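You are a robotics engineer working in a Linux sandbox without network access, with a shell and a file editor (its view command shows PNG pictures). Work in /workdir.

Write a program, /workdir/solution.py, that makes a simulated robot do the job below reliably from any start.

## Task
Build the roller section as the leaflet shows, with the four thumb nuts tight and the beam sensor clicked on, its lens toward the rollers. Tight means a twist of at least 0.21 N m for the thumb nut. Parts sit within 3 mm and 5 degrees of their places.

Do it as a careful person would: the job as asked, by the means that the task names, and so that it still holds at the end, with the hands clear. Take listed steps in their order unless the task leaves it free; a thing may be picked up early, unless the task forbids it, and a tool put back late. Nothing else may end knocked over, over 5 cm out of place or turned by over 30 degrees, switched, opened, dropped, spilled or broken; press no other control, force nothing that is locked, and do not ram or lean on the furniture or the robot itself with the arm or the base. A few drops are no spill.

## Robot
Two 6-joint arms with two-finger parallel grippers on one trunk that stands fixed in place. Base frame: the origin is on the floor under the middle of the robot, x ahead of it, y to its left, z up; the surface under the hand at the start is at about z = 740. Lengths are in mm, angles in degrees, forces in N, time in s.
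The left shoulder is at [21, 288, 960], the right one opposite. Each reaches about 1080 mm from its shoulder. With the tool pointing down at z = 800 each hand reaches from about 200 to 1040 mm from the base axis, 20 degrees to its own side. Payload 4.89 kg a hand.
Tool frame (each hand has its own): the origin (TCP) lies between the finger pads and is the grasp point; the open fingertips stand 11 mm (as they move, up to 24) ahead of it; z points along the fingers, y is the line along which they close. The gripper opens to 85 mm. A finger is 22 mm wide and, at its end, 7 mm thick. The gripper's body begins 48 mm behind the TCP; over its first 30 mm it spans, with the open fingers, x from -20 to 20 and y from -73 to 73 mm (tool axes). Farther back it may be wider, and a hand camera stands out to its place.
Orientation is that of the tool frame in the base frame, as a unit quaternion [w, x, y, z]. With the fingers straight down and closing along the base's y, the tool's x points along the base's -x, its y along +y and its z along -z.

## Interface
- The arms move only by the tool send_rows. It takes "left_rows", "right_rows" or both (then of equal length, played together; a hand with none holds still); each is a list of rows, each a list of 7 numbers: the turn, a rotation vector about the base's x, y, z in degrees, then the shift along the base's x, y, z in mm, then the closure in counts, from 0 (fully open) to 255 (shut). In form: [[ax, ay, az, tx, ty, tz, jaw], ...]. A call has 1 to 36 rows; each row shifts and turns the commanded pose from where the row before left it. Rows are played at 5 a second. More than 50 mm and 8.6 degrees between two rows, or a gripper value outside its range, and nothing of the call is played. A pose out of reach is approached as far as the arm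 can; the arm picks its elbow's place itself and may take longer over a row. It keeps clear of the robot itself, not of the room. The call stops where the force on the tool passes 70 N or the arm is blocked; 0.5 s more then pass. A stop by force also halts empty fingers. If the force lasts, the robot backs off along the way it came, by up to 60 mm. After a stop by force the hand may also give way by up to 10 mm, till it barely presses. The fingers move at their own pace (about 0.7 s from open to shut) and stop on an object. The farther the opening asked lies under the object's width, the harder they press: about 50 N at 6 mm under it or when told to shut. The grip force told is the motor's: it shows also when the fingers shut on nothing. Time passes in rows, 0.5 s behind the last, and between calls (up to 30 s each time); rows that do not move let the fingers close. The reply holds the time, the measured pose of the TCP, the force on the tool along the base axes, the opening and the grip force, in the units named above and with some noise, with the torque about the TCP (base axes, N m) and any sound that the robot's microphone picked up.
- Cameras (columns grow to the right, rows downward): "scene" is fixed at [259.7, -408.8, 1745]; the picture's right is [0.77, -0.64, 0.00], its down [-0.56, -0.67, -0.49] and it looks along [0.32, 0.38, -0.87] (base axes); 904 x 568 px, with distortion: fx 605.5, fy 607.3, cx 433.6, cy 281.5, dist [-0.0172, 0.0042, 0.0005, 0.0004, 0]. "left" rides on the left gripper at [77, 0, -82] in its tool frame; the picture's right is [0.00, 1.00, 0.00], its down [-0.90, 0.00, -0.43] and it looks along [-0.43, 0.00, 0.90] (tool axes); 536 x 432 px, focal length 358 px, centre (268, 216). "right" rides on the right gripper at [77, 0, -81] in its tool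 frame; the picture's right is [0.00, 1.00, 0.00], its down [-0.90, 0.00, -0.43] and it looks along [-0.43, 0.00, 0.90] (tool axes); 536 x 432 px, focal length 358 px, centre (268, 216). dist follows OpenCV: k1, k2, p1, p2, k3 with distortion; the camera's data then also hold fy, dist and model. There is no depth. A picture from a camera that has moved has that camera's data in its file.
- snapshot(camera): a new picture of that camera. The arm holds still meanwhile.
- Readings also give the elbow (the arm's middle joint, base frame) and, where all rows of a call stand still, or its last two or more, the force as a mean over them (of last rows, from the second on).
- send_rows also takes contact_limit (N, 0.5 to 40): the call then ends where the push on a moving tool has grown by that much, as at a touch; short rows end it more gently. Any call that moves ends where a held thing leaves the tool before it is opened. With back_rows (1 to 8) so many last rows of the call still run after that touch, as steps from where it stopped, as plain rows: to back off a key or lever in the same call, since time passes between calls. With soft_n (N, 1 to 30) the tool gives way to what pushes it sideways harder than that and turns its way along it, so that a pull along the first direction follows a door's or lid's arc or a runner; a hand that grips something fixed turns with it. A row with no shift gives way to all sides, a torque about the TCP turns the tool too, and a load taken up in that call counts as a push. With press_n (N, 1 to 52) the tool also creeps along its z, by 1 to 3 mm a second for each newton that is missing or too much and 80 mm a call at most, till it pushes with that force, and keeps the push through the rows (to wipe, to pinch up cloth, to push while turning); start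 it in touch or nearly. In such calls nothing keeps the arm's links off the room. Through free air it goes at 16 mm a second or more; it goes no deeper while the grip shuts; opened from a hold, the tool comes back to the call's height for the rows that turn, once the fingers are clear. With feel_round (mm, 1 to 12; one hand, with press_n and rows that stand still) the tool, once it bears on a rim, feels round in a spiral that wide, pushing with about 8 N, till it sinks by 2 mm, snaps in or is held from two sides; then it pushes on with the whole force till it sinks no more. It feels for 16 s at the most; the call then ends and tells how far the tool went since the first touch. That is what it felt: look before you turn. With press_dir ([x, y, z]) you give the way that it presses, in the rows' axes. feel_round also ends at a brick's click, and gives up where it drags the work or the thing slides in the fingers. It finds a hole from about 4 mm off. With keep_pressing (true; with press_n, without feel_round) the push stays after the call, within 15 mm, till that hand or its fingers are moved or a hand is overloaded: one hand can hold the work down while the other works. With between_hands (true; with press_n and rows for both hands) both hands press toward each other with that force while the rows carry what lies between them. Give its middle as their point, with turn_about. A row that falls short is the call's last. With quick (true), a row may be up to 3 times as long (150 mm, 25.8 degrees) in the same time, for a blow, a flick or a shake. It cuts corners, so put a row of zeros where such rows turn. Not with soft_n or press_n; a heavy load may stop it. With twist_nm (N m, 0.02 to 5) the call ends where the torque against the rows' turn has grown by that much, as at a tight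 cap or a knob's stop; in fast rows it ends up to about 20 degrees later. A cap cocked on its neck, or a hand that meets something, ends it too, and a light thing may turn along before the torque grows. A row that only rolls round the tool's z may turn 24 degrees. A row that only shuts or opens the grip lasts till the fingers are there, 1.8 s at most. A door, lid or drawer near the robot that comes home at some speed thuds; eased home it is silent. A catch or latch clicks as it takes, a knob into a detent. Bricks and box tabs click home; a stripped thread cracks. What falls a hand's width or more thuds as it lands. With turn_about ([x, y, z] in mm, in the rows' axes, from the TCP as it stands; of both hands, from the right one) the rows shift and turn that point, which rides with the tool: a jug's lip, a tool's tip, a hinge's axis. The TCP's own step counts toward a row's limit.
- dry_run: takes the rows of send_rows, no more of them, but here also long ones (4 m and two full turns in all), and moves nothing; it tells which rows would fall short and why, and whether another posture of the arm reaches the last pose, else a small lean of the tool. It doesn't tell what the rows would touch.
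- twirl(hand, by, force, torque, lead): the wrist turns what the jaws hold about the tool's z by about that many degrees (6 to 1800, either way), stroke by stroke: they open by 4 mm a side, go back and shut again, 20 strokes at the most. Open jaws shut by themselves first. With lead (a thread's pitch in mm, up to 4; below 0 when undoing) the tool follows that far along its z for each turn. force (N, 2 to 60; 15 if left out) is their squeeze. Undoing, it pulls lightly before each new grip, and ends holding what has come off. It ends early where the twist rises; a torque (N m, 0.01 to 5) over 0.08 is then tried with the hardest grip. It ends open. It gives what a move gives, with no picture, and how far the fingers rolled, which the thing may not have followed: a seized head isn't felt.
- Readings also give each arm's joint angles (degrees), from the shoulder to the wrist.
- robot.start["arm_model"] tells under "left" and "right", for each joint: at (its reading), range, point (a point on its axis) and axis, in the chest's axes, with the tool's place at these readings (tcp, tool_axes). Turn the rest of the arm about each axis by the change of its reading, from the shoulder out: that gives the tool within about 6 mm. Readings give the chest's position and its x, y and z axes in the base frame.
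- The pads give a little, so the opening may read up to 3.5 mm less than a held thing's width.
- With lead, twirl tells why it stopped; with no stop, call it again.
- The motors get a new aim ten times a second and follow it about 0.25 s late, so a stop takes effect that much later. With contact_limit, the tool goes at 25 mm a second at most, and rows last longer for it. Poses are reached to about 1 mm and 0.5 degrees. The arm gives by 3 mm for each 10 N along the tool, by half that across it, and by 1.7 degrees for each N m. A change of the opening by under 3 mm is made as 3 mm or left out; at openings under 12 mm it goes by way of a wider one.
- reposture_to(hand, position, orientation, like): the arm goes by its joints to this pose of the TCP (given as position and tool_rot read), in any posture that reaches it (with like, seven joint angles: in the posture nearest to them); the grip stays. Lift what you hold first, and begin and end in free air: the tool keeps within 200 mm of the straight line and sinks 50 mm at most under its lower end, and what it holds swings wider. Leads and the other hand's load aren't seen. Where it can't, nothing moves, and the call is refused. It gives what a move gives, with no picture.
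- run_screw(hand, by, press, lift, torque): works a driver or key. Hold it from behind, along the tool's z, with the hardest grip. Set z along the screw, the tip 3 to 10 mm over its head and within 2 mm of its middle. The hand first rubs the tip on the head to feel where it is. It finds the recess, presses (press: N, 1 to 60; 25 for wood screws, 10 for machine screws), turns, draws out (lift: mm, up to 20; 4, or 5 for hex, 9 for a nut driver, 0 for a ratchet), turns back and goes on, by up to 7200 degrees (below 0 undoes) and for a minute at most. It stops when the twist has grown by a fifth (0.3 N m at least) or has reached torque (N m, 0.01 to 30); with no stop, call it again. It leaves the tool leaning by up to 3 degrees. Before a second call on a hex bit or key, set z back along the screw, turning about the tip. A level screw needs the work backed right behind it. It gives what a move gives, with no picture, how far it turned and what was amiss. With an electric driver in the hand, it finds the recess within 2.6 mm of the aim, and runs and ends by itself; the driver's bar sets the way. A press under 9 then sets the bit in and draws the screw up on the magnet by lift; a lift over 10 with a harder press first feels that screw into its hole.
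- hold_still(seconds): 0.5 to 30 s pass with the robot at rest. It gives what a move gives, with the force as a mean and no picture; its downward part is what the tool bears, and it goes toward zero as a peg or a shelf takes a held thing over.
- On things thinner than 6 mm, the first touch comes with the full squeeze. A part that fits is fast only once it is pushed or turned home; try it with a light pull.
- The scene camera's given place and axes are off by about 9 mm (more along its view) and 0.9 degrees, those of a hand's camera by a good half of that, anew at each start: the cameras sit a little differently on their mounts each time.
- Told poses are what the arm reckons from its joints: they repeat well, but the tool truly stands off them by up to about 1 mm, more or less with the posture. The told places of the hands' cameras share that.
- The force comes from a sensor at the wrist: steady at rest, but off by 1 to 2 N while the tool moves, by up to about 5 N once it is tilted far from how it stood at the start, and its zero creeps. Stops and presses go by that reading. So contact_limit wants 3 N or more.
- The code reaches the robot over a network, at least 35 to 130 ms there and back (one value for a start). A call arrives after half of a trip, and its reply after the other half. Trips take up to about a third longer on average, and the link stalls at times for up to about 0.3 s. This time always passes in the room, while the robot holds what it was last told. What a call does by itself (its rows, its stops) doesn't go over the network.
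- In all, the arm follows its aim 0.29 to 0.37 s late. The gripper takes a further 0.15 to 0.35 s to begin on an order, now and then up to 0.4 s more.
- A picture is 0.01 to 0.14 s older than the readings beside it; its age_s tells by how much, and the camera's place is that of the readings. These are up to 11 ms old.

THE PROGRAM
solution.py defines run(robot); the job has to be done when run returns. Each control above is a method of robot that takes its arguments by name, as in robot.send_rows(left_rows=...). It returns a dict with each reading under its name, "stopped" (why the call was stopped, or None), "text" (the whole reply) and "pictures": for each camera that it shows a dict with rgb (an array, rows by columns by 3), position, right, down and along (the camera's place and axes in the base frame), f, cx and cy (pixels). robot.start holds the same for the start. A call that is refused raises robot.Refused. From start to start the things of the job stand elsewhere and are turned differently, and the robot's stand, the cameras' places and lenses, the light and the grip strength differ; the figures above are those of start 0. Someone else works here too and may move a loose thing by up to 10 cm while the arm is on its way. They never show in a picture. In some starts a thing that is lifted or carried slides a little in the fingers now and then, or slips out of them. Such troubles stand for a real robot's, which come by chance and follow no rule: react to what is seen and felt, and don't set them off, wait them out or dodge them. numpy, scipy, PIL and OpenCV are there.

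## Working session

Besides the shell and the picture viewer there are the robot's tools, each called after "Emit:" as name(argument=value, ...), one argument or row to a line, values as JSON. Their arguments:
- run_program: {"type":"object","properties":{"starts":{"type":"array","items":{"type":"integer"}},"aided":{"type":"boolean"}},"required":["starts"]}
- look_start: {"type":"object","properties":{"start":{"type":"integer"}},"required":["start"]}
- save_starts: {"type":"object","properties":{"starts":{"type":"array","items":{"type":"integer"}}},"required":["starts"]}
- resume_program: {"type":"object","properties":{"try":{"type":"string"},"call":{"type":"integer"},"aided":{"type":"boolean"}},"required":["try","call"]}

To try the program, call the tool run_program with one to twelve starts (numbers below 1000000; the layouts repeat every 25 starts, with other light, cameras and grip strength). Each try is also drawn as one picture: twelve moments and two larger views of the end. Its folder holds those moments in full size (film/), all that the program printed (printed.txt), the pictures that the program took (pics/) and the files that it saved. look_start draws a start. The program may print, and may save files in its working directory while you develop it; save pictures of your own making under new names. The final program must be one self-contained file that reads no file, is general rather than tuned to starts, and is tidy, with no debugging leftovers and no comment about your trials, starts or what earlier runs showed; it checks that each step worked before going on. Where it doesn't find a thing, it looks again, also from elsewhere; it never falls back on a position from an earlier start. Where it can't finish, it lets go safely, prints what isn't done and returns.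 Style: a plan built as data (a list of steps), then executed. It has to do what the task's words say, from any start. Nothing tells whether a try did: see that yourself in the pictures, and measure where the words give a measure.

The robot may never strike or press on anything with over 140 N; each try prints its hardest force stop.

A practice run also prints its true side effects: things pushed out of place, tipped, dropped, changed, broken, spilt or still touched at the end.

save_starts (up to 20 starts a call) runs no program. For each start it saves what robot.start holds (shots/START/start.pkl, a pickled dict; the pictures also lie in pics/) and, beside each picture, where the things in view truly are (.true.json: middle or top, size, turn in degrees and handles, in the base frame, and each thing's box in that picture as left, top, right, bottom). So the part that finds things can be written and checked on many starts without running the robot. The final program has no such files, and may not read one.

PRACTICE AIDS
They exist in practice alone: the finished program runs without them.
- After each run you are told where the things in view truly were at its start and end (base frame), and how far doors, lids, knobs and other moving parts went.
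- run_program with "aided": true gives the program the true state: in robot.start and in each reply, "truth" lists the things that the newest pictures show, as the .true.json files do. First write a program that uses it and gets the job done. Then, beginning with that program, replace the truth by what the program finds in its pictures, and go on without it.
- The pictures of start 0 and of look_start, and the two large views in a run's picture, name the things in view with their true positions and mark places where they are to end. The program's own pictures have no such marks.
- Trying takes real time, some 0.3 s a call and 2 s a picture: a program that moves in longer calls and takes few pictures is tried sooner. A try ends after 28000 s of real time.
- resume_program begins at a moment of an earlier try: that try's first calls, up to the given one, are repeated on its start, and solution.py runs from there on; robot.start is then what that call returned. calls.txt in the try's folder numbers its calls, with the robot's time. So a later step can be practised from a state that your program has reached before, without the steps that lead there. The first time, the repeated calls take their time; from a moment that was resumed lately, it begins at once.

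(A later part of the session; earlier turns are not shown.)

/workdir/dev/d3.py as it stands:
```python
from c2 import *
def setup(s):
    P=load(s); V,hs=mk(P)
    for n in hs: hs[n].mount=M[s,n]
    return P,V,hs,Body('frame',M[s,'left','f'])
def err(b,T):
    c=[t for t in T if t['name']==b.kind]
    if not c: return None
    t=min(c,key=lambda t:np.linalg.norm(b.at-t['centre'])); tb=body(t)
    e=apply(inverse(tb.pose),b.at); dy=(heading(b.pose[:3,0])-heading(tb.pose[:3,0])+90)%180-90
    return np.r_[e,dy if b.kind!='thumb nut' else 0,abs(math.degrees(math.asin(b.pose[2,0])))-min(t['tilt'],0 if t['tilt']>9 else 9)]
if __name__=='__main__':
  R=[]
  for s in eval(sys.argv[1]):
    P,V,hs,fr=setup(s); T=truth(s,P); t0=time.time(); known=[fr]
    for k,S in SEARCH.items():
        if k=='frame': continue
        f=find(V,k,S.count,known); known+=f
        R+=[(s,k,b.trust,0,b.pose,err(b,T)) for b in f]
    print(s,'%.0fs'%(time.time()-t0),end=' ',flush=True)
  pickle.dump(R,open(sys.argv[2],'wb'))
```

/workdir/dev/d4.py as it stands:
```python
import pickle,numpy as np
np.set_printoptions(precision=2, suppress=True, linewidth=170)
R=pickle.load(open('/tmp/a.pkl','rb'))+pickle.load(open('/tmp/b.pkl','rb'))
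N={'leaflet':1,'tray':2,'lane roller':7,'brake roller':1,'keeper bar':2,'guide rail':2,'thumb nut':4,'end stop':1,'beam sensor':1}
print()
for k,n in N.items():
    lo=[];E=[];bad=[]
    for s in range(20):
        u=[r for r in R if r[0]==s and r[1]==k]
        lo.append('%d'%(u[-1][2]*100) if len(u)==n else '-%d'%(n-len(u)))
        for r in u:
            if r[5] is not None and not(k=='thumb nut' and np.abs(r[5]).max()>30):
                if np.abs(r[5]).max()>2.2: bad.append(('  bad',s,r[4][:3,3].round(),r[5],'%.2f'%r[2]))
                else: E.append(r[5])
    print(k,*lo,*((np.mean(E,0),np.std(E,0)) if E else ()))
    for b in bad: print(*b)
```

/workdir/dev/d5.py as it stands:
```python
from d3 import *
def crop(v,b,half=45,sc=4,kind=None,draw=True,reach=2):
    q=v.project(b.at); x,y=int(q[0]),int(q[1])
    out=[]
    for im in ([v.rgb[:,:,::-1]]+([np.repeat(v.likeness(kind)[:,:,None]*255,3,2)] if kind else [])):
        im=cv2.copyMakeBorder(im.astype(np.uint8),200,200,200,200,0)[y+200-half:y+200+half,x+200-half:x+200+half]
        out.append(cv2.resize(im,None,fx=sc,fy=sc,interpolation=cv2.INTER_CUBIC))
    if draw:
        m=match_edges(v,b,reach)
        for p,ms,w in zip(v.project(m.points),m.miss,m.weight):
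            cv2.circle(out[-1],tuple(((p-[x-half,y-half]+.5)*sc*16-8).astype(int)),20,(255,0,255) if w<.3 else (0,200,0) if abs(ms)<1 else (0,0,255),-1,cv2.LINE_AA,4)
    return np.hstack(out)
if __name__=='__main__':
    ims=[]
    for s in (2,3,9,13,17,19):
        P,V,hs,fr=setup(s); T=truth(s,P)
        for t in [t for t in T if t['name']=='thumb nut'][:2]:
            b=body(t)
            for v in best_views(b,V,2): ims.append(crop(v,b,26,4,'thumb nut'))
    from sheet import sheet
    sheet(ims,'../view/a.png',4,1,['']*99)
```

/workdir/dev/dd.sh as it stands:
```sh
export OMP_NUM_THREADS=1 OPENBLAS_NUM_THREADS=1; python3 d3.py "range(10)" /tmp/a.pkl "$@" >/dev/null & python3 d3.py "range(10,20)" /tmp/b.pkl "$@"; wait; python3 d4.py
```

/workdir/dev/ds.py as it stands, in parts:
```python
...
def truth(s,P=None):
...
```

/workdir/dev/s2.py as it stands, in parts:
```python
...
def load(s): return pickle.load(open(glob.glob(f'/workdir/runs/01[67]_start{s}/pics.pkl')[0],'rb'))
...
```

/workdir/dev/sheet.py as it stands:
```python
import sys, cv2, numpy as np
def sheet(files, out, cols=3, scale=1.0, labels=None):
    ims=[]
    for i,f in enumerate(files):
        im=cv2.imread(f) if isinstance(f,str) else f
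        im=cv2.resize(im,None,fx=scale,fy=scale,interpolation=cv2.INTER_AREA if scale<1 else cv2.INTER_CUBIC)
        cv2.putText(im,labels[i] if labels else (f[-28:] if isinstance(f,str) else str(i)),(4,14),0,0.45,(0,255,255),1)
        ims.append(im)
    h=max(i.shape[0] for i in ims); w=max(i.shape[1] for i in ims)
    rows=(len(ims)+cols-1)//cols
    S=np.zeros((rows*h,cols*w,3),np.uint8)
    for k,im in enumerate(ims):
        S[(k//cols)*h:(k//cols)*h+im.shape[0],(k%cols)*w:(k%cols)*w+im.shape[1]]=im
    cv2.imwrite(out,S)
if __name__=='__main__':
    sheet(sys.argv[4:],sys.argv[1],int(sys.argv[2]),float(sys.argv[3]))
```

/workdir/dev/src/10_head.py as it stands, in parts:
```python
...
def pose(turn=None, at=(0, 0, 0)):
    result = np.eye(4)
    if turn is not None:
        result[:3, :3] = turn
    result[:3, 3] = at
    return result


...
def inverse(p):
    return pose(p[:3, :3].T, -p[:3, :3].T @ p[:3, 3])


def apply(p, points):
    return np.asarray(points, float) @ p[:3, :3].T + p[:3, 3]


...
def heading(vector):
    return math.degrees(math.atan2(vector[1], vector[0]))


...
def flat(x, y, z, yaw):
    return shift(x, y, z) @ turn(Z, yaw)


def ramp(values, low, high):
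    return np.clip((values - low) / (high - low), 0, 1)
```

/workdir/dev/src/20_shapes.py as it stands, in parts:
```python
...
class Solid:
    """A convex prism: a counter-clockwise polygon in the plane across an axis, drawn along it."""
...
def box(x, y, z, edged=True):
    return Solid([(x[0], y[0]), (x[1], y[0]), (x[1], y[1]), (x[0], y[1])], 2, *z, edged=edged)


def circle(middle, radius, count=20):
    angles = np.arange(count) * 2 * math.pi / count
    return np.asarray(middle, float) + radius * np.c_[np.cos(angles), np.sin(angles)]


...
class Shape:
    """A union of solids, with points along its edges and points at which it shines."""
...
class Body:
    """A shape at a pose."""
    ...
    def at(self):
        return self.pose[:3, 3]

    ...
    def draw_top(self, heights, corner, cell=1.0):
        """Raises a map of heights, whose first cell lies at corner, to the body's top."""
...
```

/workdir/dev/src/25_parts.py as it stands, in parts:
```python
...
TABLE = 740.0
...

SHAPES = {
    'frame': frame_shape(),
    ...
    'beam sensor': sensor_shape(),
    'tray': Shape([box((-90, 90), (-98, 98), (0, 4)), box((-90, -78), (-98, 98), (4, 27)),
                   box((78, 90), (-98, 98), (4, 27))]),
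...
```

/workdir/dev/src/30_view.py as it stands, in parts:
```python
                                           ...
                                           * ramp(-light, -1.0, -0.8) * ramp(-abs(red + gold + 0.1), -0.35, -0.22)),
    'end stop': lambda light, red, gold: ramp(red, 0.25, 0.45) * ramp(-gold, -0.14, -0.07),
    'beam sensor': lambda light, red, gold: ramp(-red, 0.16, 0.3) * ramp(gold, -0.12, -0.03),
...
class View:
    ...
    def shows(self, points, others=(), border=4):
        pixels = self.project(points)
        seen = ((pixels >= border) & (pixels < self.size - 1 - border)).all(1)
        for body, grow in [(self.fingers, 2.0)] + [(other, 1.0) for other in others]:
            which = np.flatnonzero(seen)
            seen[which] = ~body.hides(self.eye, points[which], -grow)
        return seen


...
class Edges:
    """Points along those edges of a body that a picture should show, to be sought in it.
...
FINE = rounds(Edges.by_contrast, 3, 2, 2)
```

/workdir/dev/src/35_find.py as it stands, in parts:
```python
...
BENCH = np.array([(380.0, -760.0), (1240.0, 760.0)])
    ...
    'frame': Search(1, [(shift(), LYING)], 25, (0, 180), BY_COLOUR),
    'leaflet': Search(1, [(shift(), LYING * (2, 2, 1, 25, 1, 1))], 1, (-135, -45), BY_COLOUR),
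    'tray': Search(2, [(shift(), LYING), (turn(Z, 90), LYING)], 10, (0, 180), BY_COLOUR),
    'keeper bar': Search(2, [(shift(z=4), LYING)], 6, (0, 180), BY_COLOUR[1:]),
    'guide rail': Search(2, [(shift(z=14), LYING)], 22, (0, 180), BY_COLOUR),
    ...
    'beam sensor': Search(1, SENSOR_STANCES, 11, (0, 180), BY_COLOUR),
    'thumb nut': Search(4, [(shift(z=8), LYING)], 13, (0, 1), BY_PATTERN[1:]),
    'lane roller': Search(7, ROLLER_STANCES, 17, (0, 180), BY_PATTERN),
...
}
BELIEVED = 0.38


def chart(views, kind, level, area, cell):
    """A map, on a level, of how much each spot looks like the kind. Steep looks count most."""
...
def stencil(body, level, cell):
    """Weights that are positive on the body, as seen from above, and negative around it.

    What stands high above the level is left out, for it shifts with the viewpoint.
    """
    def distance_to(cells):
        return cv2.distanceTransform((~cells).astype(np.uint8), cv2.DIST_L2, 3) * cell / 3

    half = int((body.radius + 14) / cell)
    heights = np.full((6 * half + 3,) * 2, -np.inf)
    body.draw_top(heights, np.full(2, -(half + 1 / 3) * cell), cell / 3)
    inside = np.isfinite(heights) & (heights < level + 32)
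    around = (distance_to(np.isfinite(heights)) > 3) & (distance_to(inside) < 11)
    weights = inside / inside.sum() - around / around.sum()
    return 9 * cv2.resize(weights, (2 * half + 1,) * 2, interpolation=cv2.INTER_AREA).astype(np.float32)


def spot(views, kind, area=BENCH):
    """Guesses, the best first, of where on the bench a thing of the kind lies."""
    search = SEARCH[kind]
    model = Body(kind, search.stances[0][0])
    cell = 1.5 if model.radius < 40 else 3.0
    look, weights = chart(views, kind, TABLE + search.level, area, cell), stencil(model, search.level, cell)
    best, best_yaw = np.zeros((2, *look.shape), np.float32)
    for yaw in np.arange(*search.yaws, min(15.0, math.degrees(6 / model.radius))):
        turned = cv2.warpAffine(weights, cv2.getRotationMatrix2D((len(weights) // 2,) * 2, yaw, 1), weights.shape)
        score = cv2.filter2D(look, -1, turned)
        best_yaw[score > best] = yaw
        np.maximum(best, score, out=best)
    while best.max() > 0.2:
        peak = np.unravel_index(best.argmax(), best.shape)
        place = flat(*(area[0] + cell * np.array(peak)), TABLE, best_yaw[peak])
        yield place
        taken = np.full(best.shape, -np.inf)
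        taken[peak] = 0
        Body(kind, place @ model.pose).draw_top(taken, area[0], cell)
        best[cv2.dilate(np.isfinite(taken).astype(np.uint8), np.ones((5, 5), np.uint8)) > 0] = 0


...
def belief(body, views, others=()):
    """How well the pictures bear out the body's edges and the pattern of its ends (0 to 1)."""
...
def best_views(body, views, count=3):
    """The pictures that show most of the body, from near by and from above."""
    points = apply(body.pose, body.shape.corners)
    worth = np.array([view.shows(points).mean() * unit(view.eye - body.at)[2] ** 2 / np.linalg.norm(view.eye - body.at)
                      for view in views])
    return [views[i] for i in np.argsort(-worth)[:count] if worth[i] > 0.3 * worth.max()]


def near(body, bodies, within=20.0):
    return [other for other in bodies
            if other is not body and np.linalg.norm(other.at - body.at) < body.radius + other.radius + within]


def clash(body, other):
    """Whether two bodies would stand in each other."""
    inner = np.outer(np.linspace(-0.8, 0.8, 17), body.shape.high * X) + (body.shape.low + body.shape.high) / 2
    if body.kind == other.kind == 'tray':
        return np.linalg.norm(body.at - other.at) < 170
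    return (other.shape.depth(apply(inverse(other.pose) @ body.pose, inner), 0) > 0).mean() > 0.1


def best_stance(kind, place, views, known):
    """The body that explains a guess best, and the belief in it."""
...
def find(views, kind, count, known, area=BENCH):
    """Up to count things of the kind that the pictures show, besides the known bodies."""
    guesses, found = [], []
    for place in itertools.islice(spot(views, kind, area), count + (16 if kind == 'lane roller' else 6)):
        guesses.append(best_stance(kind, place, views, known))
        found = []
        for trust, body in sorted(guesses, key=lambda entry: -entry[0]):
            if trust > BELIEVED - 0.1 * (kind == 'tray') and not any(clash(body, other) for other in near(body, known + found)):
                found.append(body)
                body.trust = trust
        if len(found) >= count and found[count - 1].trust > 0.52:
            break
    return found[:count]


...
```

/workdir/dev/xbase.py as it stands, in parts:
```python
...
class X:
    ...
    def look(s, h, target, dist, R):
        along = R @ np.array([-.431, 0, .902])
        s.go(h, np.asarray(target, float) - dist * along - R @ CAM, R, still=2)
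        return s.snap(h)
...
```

```bash
cd /workdir/dev; cat > d9.py <<'E'
from d7 import *
R=pickle.load(open('/tmp/a.pkl','rb'))+pickle.load(open('/tmp/b.pkl','rb'))
ims=[]
for s,k in eval(sys.argv[1]):
    P,V,hs,fr=setup(s)
    b=Body(k,[r for r in R if r[0]==s and r[1]==k][0][4])
    for v in best_views(b,V,2):
        im=cv2.resize(v.rgb[:,:,::-1].astype(np.uint8),None,fx=1.75,fy=1.75,interpolation=cv2.INTER_CUBIC)
        for p in Edges(v,b).pixels: cv2.circle(im,tuple(((p+.5)*1.75*16-8).astype(int)),14,(0,0,255),-1,cv2.LINE_AA,4)
        ims.append(im)
from sheet import sheet
sheet(ims,'../view/a.png',2,1,['']*99)
E
python3 d9.py "[(12,'tray'),(4,'leaflet')]"
```

```text
(no output)
```

View /workdir/view/a.png

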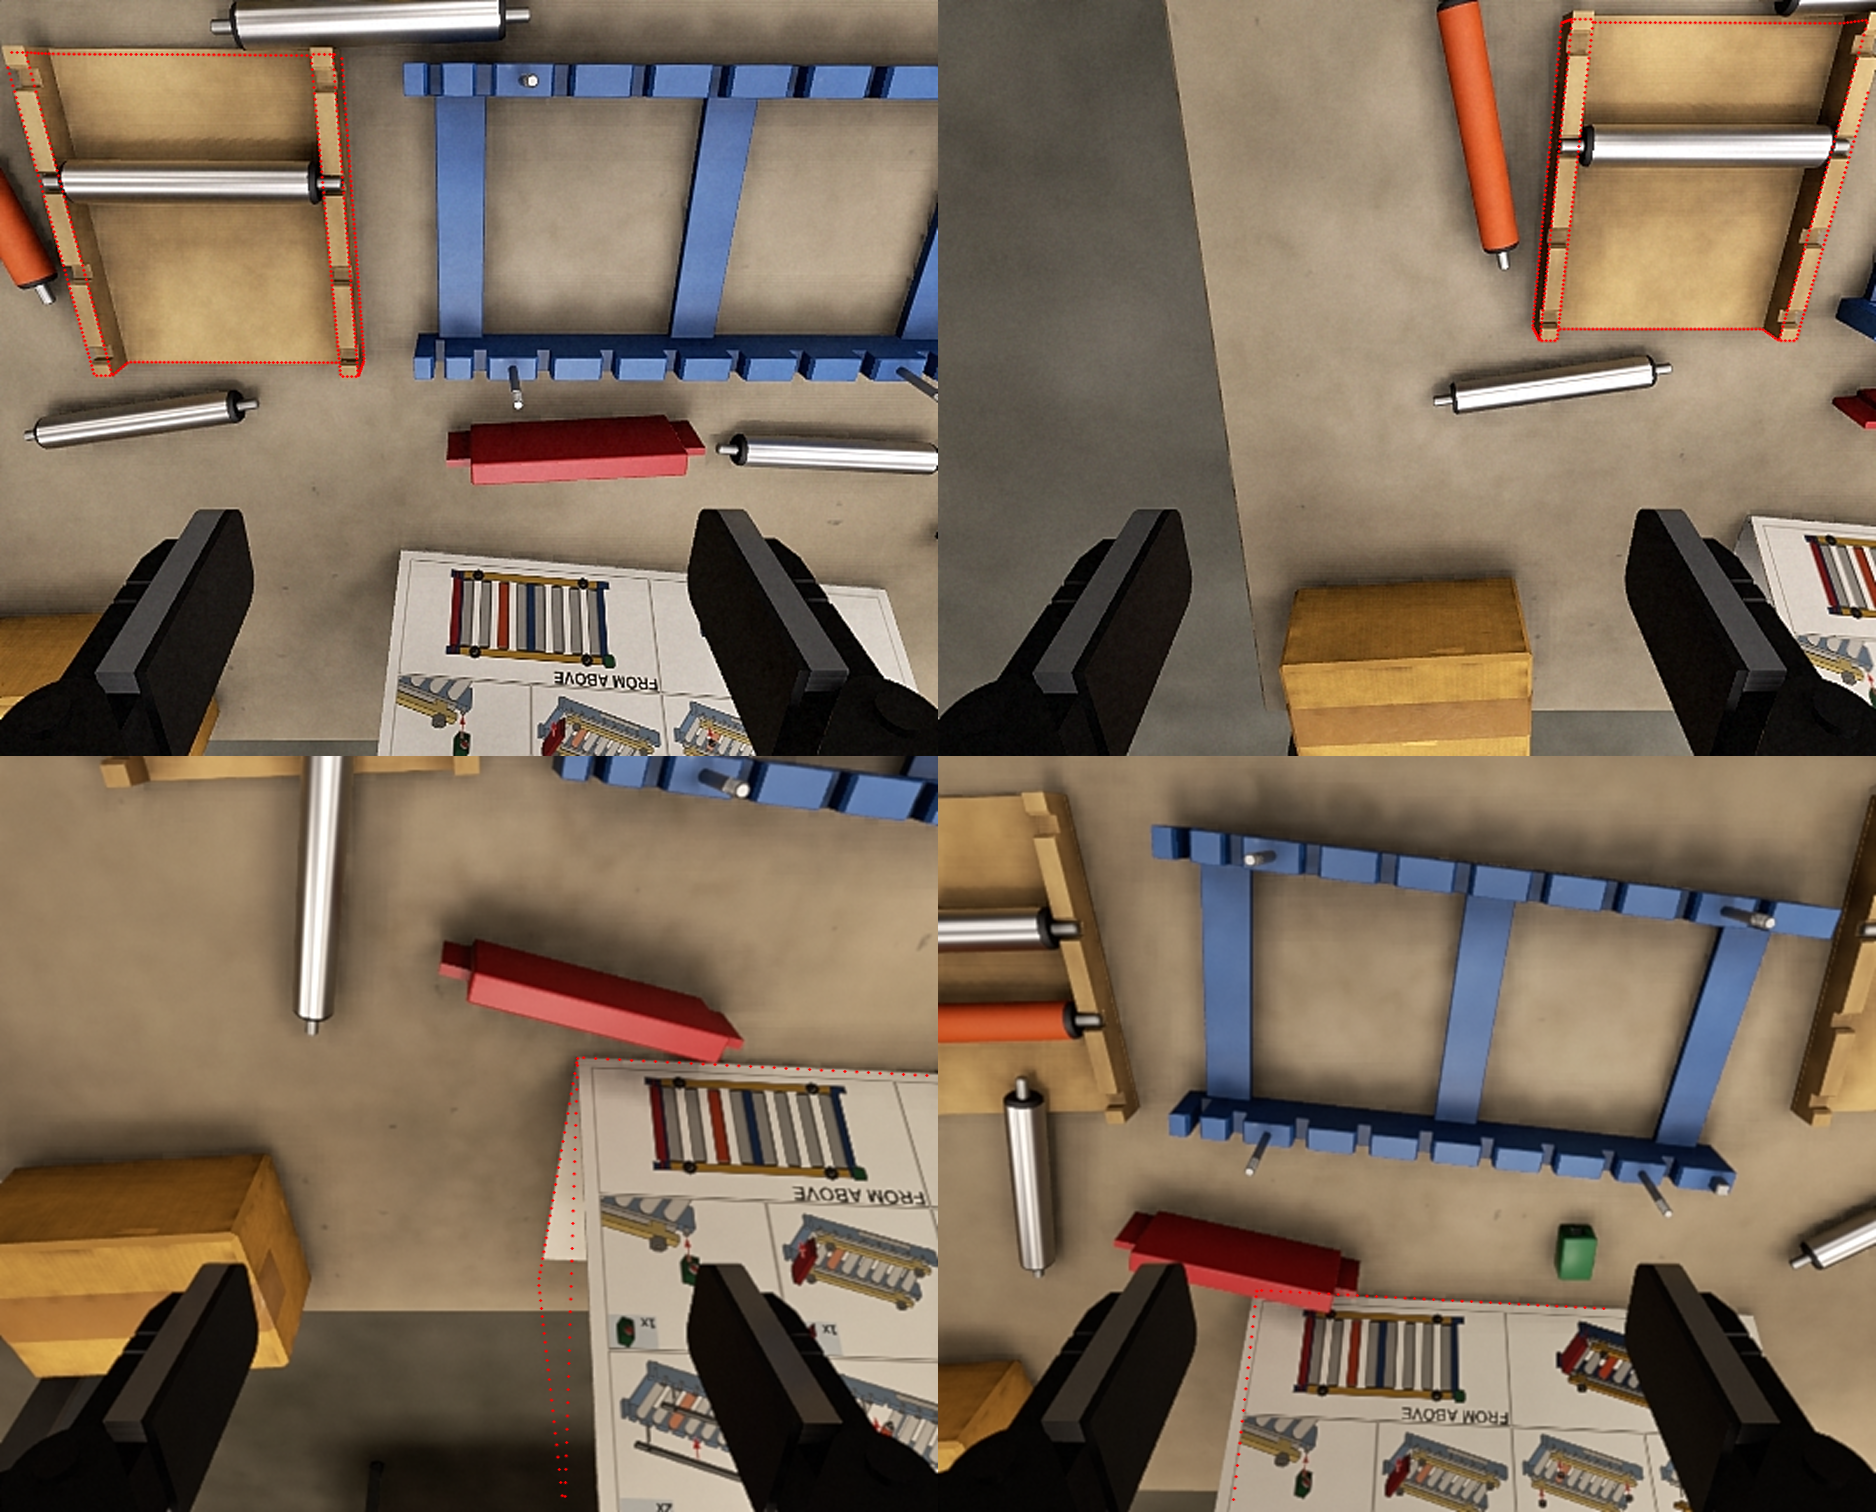

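```bash
cd /workdir/dev; cat > d10.py <<'E'
from d7 import *
R=pickle.load(open('/tmp/a.pkl','rb'))+pickle.load(open('/tmp/b.pkl','rb'))
D=[]
for s in (1,2,6,8,12,16):
    P,V,hs,fr=setup(s); K=[fr]+[Body(r[1],r[4]) for r in R if r[0]==s]
    for b in K:
        if b.kind in('tray','leaflet'): D.append((b,best_views(b,V),near(b,K)))
def score(kind,sh,sched=FINE):
    o=[]
    for b,W,N in D:
        if b.kind==kind:
            c=Body(kind,flat(*b.at[:2],740,heading(b.pose[:3,0])),sh); fit(c,W,LYING,N,sched); o.append(belief(c,W,N))
    return np.mean(o)
def tray(p):
    l,h,o,i,f=p
    return Shape([box((-o,o),(-l,l),(0,f)),box((-o,-i),(-l,l),(f,h)),box((i,o),(-l,l),(f,h))])
def leaf(p):
    w,a,d=p; y,z=297*math.cos(math.radians(a)),297*math.sin(math.radians(a))
    return Shape([Solid([(0,0),(d,0),(y,z)],0,-w,w)],spacing=8.)
for kind,f,p,st in (('tray',tray,[99,29,90,78,4],[1,1,1,1,1]),('leaflet',leaf,[210,55,195],[3,3,8])):
    sc=FINE if kind=='tray' else BY_COLOUR[1:]+FINE
    best=score(kind,f(p),sc)
    for it in range(3):
        for j in range(len(p)):
            for sg in (-1,1):
                q=list(p); q[j]+=sg*st[j]; v=score(kind,f(q),sc)
                if v>best: best,p=v,q; break
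        print(kind,p,best,flush=True)
E
time python3 d10.py
```

```text
tray [100, 29, 90, 78, 5] 0.5795474150486625
tray [100, 28, 90, 78, 5] 0.583647939561572
tray [100, 28, 90, 78, 5] 0.583647939561572
leaflet [210, 58, 187] 0.5893075554870792
leaflet [210, 61, 187] 0.6493187759618865
leaflet [210, 61, 187] 0.6493187759618865
real	0m17.500s
user	0m16.968s
sys	0m0.343s
```

```bash
cd /workdir/dev; python3 - <<'E'
p='src/25_parts.py'; s=open(p).read()
a=s.index("    'tray': Shape")
s=s[:a]+'''    'tray': Shape([box((-90, 90), (-100, 100), (0, 4.5))] + [box(x, (-100, 100), (4.5, 28)) for x in ((-90, -78), (78, 90))]),
    'leaflet': Shape([Solid([(0, 0), (187, 0), (146, 258)], 0, -210, 210)], spacing=8.0),
}
'''
open(p,'w').write(s)
p='src/35_find.py'; s=open(p).read()
s=s.replace('''def spot(views, kind, area=BENCH):
    """Guesses, the best first, of where on the bench a thing of the kind lies."""''','''def spot(views, kind, known=(), area=BENCH):
    """Guesses, the best first, of where on the bench a thing of the kind lies."""''')
s=s.replace('''    best, best_yaw = np.zeros((2, *look.shape), np.float32)
''','''    look[covered([body for body in known if body.kind not in ('frame', 'tray')], look.shape, area, cell)] = 0.3
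    best, best_yaw = np.zeros((2, *look.shape), np.float32)
''')
s=s.replace('''        taken = np.full(best.shape, -np.inf)
        taken[peak] = 0
        Body(kind, place @ model.pose).draw_top(taken, area[0], cell)
        best[cv2.dilate(np.isfinite(taken).astype(np.uint8), np.ones((5, 5), np.uint8)) > 0] = 0
''','''        taken = covered([Body(kind, place @ model.pose)], best.shape, area, cell)
        taken[peak] = True
        best[cv2.dilate(taken.astype(np.uint8), np.ones((5, 5), np.uint8)) > 0] = 0
''')
s=s.replace('''def spot(''','''def covered(bodies, size, area, cell):
    """The cells of a map that the bodies cover."""
    heights = np.full(size, -np.inf)
    for body in bodies:
        body.draw_top(heights, area[0], cell)
    return np.isfinite(heights)


def spot(''')
s=s.replace("spot(views, kind, area), count","spot(views, kind, known, area), count")
s=s.replace("LYING * (2, 2, 1, 25, 1, 1)","LYING")
open(p,'w').write(s)
E
bash dd.sh
```

```text
10 10s 11 10s 12 8s 13 7s 14 9s 15 9s 16 8s 17 12s 18 12s 19 10s 
leaflet 63 62 -1 69 63 62 71 61 67 67 64 58 75 59 69 62 70 65 76 70
tray -1 46 62 38 61 36 47 36 65 39 46 48 65 32 40 48 44 48 44 39
lane roller 52 59 -1 45 -1 53 -1 50 50 52 44 43 55 53 48 -1 52 -1 51 43 [-0.04 -0.15  0.28  0.03  0.05] [0.49 0.45 0.45 0.3  0.23]
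  bad 0 [945. 364. 757.] [ 0.92  1.16  2.24  0.34 -2.17] 0.52
  bad 2 [ 812. -224.  762.] [-0.12  1.04 -2.43  0.43  0.4 ] 0.50
  bad 7 [1051.  363.  757.] [-0.16 -2.37  5.06 -1.32  1.18] 0.55
  bad 7 [1083. -326.  757.] [-2.43 -2.47  5.37  0.8   1.04] 0.50
  bad 11 [ 664. -210.  764.] [-0.54  2.65  4.07  1.65  0.09] 0.43
  bad 13 [ 952. -289.  757.] [-1.21 -2.5   4.83  0.23  1.09] 0.54
  bad 14 [ 586. -166.  754.] [ 0.72 -0.96  2.3  -0.45  1.17] 0.50
  bad 17 [911. 406. 756.] [ 0.1  -0.28  0.6  -0.06 -3.74] 0.60
  bad 18 [ 691. -383.  756.] [ 0.82  0.08  0.17  0.58 -4.68] 0.51
  bad 19 [ 952. -251.  756.] [-0.17 -0.59  0.71 -0.25 -2.94] 0.50
brake roller 66 55 44 51 43 56 63 40 48 47 56 63 69 57 47 65 54 44 45 53 [-0.11  0.19  0.11  0.07  0.02] [0.44 0.52 0.44 0.31 0.04]
  bad 17 [ 901. -289.  762.] [ 0.95  2.21 -1.58  0.81  0.49] 0.45
keeper bar 87 83 41 83 78 84 73 85 87 86 74 83 85 86 85 78 83 84 82 83 [ 0.11 -0.11  0.09 -0.02  0.03] [0.56 0.46 0.14 0.29 0.03]
guide rail 77 79 72 72 70 75 71 78 77 74 68 78 78 74 74 71 81 68 81 75 [-0.07 -0.08  0.02  0.01  0.03] [0.44 0.4  0.18 0.3  0.03]
thumb nut 61 63 62 52 62 64 70 58 63 59 66 57 62 62 69 52 57 55 61 66 [ 0.13 -0.06  0.08  0.    0.  ] [0.55 0.56 0.07 0.   0.  ]
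end stop 67 64 60 62 54 62 63 55 58 57 55 69 59 63 58 61 62 54 60 61 [-0.05 -0.1  -0.06 -0.07  0.03] [0.76 0.86 0.18 0.31 0.02]
beam sensor 75 78 84 80 67 72 63 71 64 76 69 81 69 76 83 76 77 73 71 73
```

```bash
cd /workdir/dev; cat > d11.py <<'E'
from d7 import *
R=pickle.load(open('/tmp/a.pkl','rb'))+pickle.load(open('/tmp/b.pkl','rb'))
ims=[]
for s in eval(sys.argv[1]):
    P,V,hs,fr=setup(s); T=truth(s,P); K=[fr]+[Body(r[1],r[4]) for r in R if r[0]==s]; k='lane roller'
    known=[b for b in K if 'roller' not in b.kind]
    for t in T:
        if t['name']==k and min(np.linalg.norm(b.at-t['centre']) for b in K)>10:
            b=body(t); print(s,t['centre'],t['yaw'],t['tilt'],t['foot_top_z'],'true belief',best_stance(k,flat(*t['centre'][:2],740,t['yaw']),V,known)[0])
            for i,p in enumerate(itertools.islice(spot(V,k,known),30)):
                if np.linalg.norm(p[:3,3]-b.at)<90:
                    tr,c=best_stance(k,p,V,known); print('  ',i,apply(inverse(b.pose),p[:3,3])[:2].round(),round((heading(p[:3,0])-t['yaw']+90)%180-90),'%.2f'%tr,err(c,T),[o.kind for o in near(c,known) if clash(c,o)])
            ims+=[crop(v,b,130,1.7,k,draw=False) for v in best_views(b,V,1)]
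    if s in (0,2):
        k='tray' if s==0 else 'leaflet'
        for p in itertools.islice(spot(V,k,[fr]),4): tr,c=best_stance(k,p,V,[fr]); print(k,p[:2,3],round(heading(p[:3,0])),tr,c.at,round(heading(c.pose[:3,0])),[o.kind for o in near(c,[fr]) if clash(c,o)])
from sheet import sheet
sheet(ims,'../view/a.png',2,1,['']*99)
E
python3 d11.py "[0,2,4,6,15,17]"
```

```text
tray [ 815. -298.] 0 0.2048279979582221 [ 806.8  -298.06  739.94] 91 []
tray [815. 320.] 84 0.6247079902558776 [817.24 320.59 740.21] 85 []
tray [437. 395.] 0 0.015096770317915969 [442.4  394.62 740.  ] 89 []
tray [494. 752.] 176 -0.003110559328817911 [493.81 752.   740.  ] 174 []
2 [639.0, 104.0, 759.0] -87.0 5 [739.0, 779.0] true belief 0.579902441358751
   11 [16. 16.] -4 0.07 [17.07 17.54 -4.47 -6.79 -4.06] []
   21 [27. -5.] 16 0.01 [27.48 -5.2  -2.58 15.63 -4.07] []
leaflet [620. 236.] -87 0.2995084118772033 [622.28 232.74 740.04] -87 []
leaflet [ 614. -142.] -92 0.13531169270421536 [ 614.6  -141.69  740.01] -91 []
leaflet [1064.   62.] -92 0.2248590499415769 [1063.57   56.96  740.09] -92 []
leaflet [620.  74.] -91 0.08611743556478998 [618.88  71.71 740.  ] -91 []
4 [548.0, -282.0, 760.0] 94.0 0 [748.0, 773.0] true belief 0.5730885310873969
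   12 [-6. 15.] 3 0.34 [-0.75  2.89  2.18  2.97  1.8 ] []
6 [644.0, -266.0, 760.0] 83.0 45 [743.0, 778.0] true belief 0.5692854654587508
   15 [-37.  17.] 6 0.22 [-27.88   7.07   3.82   7.28   0.03] []
15 [720.0, 371.0, 764.0] -90.0 0 [752.0, 776.0] true belief 0.45040320991334926
   1 [ 0. 59.] -1 0.56 [-0.21 -0.81  0.59  0.23  1.08] []
   5 [-3.  2.] -1 0.36 [ 0.6  -2.44 -1.28 -3.53  1.08] []
17 [632.0, 268.0, 760.0] 103.0 0 [748.0, 773.0] true belief 0.6299887588050277
   14 [40.  9.] -14 0.20 [ 30.95  -3.12  -7.7  -15.38   0.01] []
   17 [-39.  -0.] 13 0.08 [-35.93  -9.19   9.41   9.25   2.87] []
```

View /workdir/view/a.png

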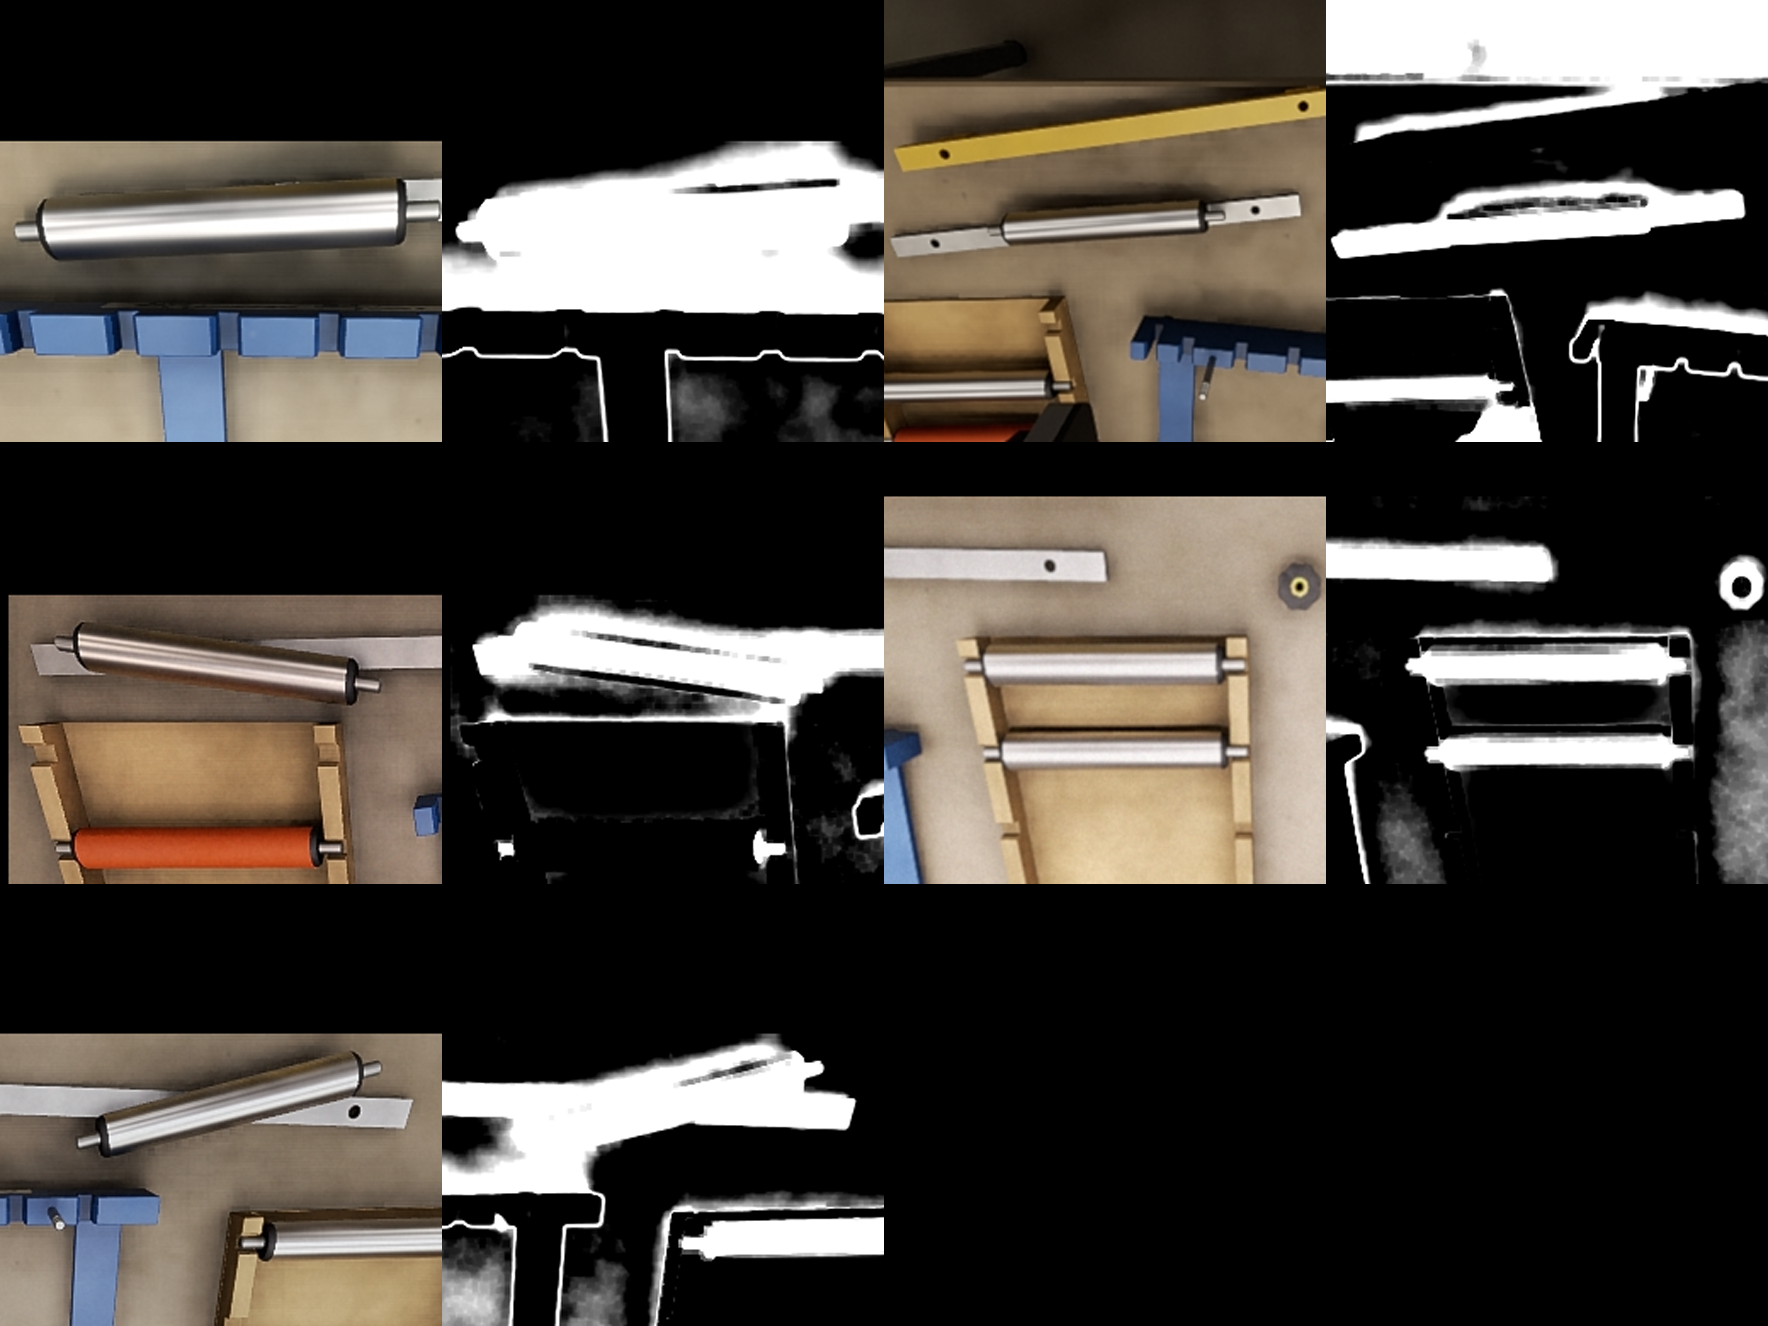

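```bash
cd /workdir/dev; python3 - <<'E'
p='src/25_parts.py'; s=open(p).read()
s=s.replace("SHAPES = {","ROLLER_CAPS = Shape([box(x, (-9, 9), (0, 1)) for x in ((-76, -71.5), (71.5, 76))])\nSHAPES = {")
open(p,'w').write(s)
p='src/30_view.py'; s=open(p).read()
s=s.replace("    'end stop': lambda","    'black': lambda light, red, gold: cv2.GaussianBlur(ramp(-light, -0.55, -0.25), (0, 0), 1),\n    'end stop': lambda")
s=s.replace("[(other, 1.0) for other in others]","[(other, 1.0) for other in others if other.kind != 'tray']")
open(p,'w').write(s)
p='src/35_find.py'; s=open(p).read()
s=s.replace("heights < level + 32","heights < level + 60")
a=s.index("    'leaflet': Search"); b=s.index("    'tray': Search"); c=s.index("    'keeper bar': Search"); d=s.index("    'thumb nut': Search"); e=s.index("}\nBELIEVED")
s=s[:a]+s[c:d]+s[a:b]+s[d:e]+s[b:c]+s[e:]
a=s.index("    cell = 1.5 if"); b=s.index("        best_yaw[score > best]")
s=s[:a]+'''    cell = 1.5 if model.radius < 40 else 2.5
    look = chart(views, kind, TABLE + search.level, area, cell)
    look[covered([body for body in known if body.kind not in ('frame', 'tray')], look.shape, area, cell)] = 0.3
    cues = [(look, stencil(model, search.level, cell))]
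    if kind == 'lane roller':
        caps = stencil(Body(kind, model.pose, ROLLER_CAPS), search.level, cell)
        cues.append((chart(views, 'black', TABLE + search.level + 6, area, cell), 1.3 * caps))
    best, best_yaw = np.zeros((2, *look.shape), np.float32)
    for yaw in np.arange(*search.yaws, min(15.0, math.degrees(6 / model.radius))):
        score = sum(cv2.filter2D(look, -1, turned(weights, yaw)) for look, weights in cues)
'''+s[b:]
s=s.replace('''def covered(''','''def turned(weights, yaw):
    return cv2.warpAffine(weights, cv2.getRotationMatrix2D((len(weights) // 2,) * 2, yaw, 1), weights.shape)


def covered(''')
open(p,'w').write(s)
E
bash dd.sh
```

```text
10 12s 11 10s 12 11s 13 9s 14 12s 15 11s 16 9s 17 11s 18 11s 19 15s 
leaflet 65 62 59 69 66 65 70 61 67 67 64 62 75 58 69 63 71 65 76 70
tray 64 68 63 -1 64 64 65 66 67 68 57 -1 68 70 67 60 61 59 67 61
lane roller 52 59 -2 45 50 56 47 52 49 51 -1 54 38 53 48 49 52 40 51 44 [-0.08 -0.19  0.3   0.03  0.02] [0.47 0.45 0.35 0.29 0.09]
  bad 0 [945. 364. 757.] [ 0.86  1.18  2.26  0.33 -2.14] 0.52
  bad 2 [ 755. -221.  761.] [ 0.92  0.51 -2.56 -0.03  1.38] 0.47
  bad 2 [ 867. -228.  764.] [ 0.12 55.8   0.29  0.32  0.01] 0.47
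  bad 6 [ 747. -296.  764.] [ -17.32 -106.3     3.85    6.86    0.  ] 0.61
  bad 7 [1052.  363.  755.] [-0.11 -0.63  2.71 -1.45  1.52] 0.55
  bad 7 [1082. -326.  758.] [-3.04 -3.27  6.45  0.6   1.04] 0.53
  bad 12 [ 613. -186.  751.] [ 1.01  2.46 -1.36 -1.62  1.12] 0.39
  bad 17 [911. 406. 756.] [ 0.14 -0.28  0.61 -0.07 -3.72] 0.60
  bad 17 [ 900. -289.  764.] [-114.25   90.64   11.95   48.67    0.02] 0.48
  bad 18 [ 691. -383.  756.] [ 0.81  0.14  0.35  0.53 -4.8 ] 0.52
  bad 19 [ 952. -252.  755.] [-0.26 -0.37  0.32 -0.44 -2.67] 0.51
  bad 19 [ 857. -230.  764.] [-0.7  56.67 -0.24 -0.14  0.  ] 0.48
brake roller 66 55 -1 50 47 56 -1 50 52 47 54 63 69 60 47 65 54 -1 52 -1 [-0.09  0.21  0.13  0.08  0.05] [0.5  0.5  0.52 0.31 0.13]
keeper bar 87 83 41 83 77 84 73 83 87 86 74 83 85 86 85 78 83 84 82 83 [ 0.11 -0.11  0.09 -0.02  0.03] [0.53 0.47 0.15 0.29 0.03]
guide rail 77 79 72 72 70 75 71 78 77 74 68 78 80 74 77 71 81 68 81 75 [-0.09 -0.08  0.    0.    0.04] [0.45 0.39 0.15 0.3  0.03]
thumb nut 61 63 62 52 62 64 70 58 63 59 66 57 62 62 69 52 57 55 61 66 [ 0.13 -0.06  0.08  0.    0.  ] [0.54 0.55 0.08 0.   0.  ]
end stop 67 64 60 62 54 60 63 55 58 56 55 69 59 63 58 61 62 54 60 61 [-0.07 -0.13 -0.06 -0.07  0.03] [0.74 0.87 0.18 0.31 0.02]
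beam sensor 75 78 84 80 67 72 63 71 64 76 69 81 69 76 83 76 77 73 71 73
```

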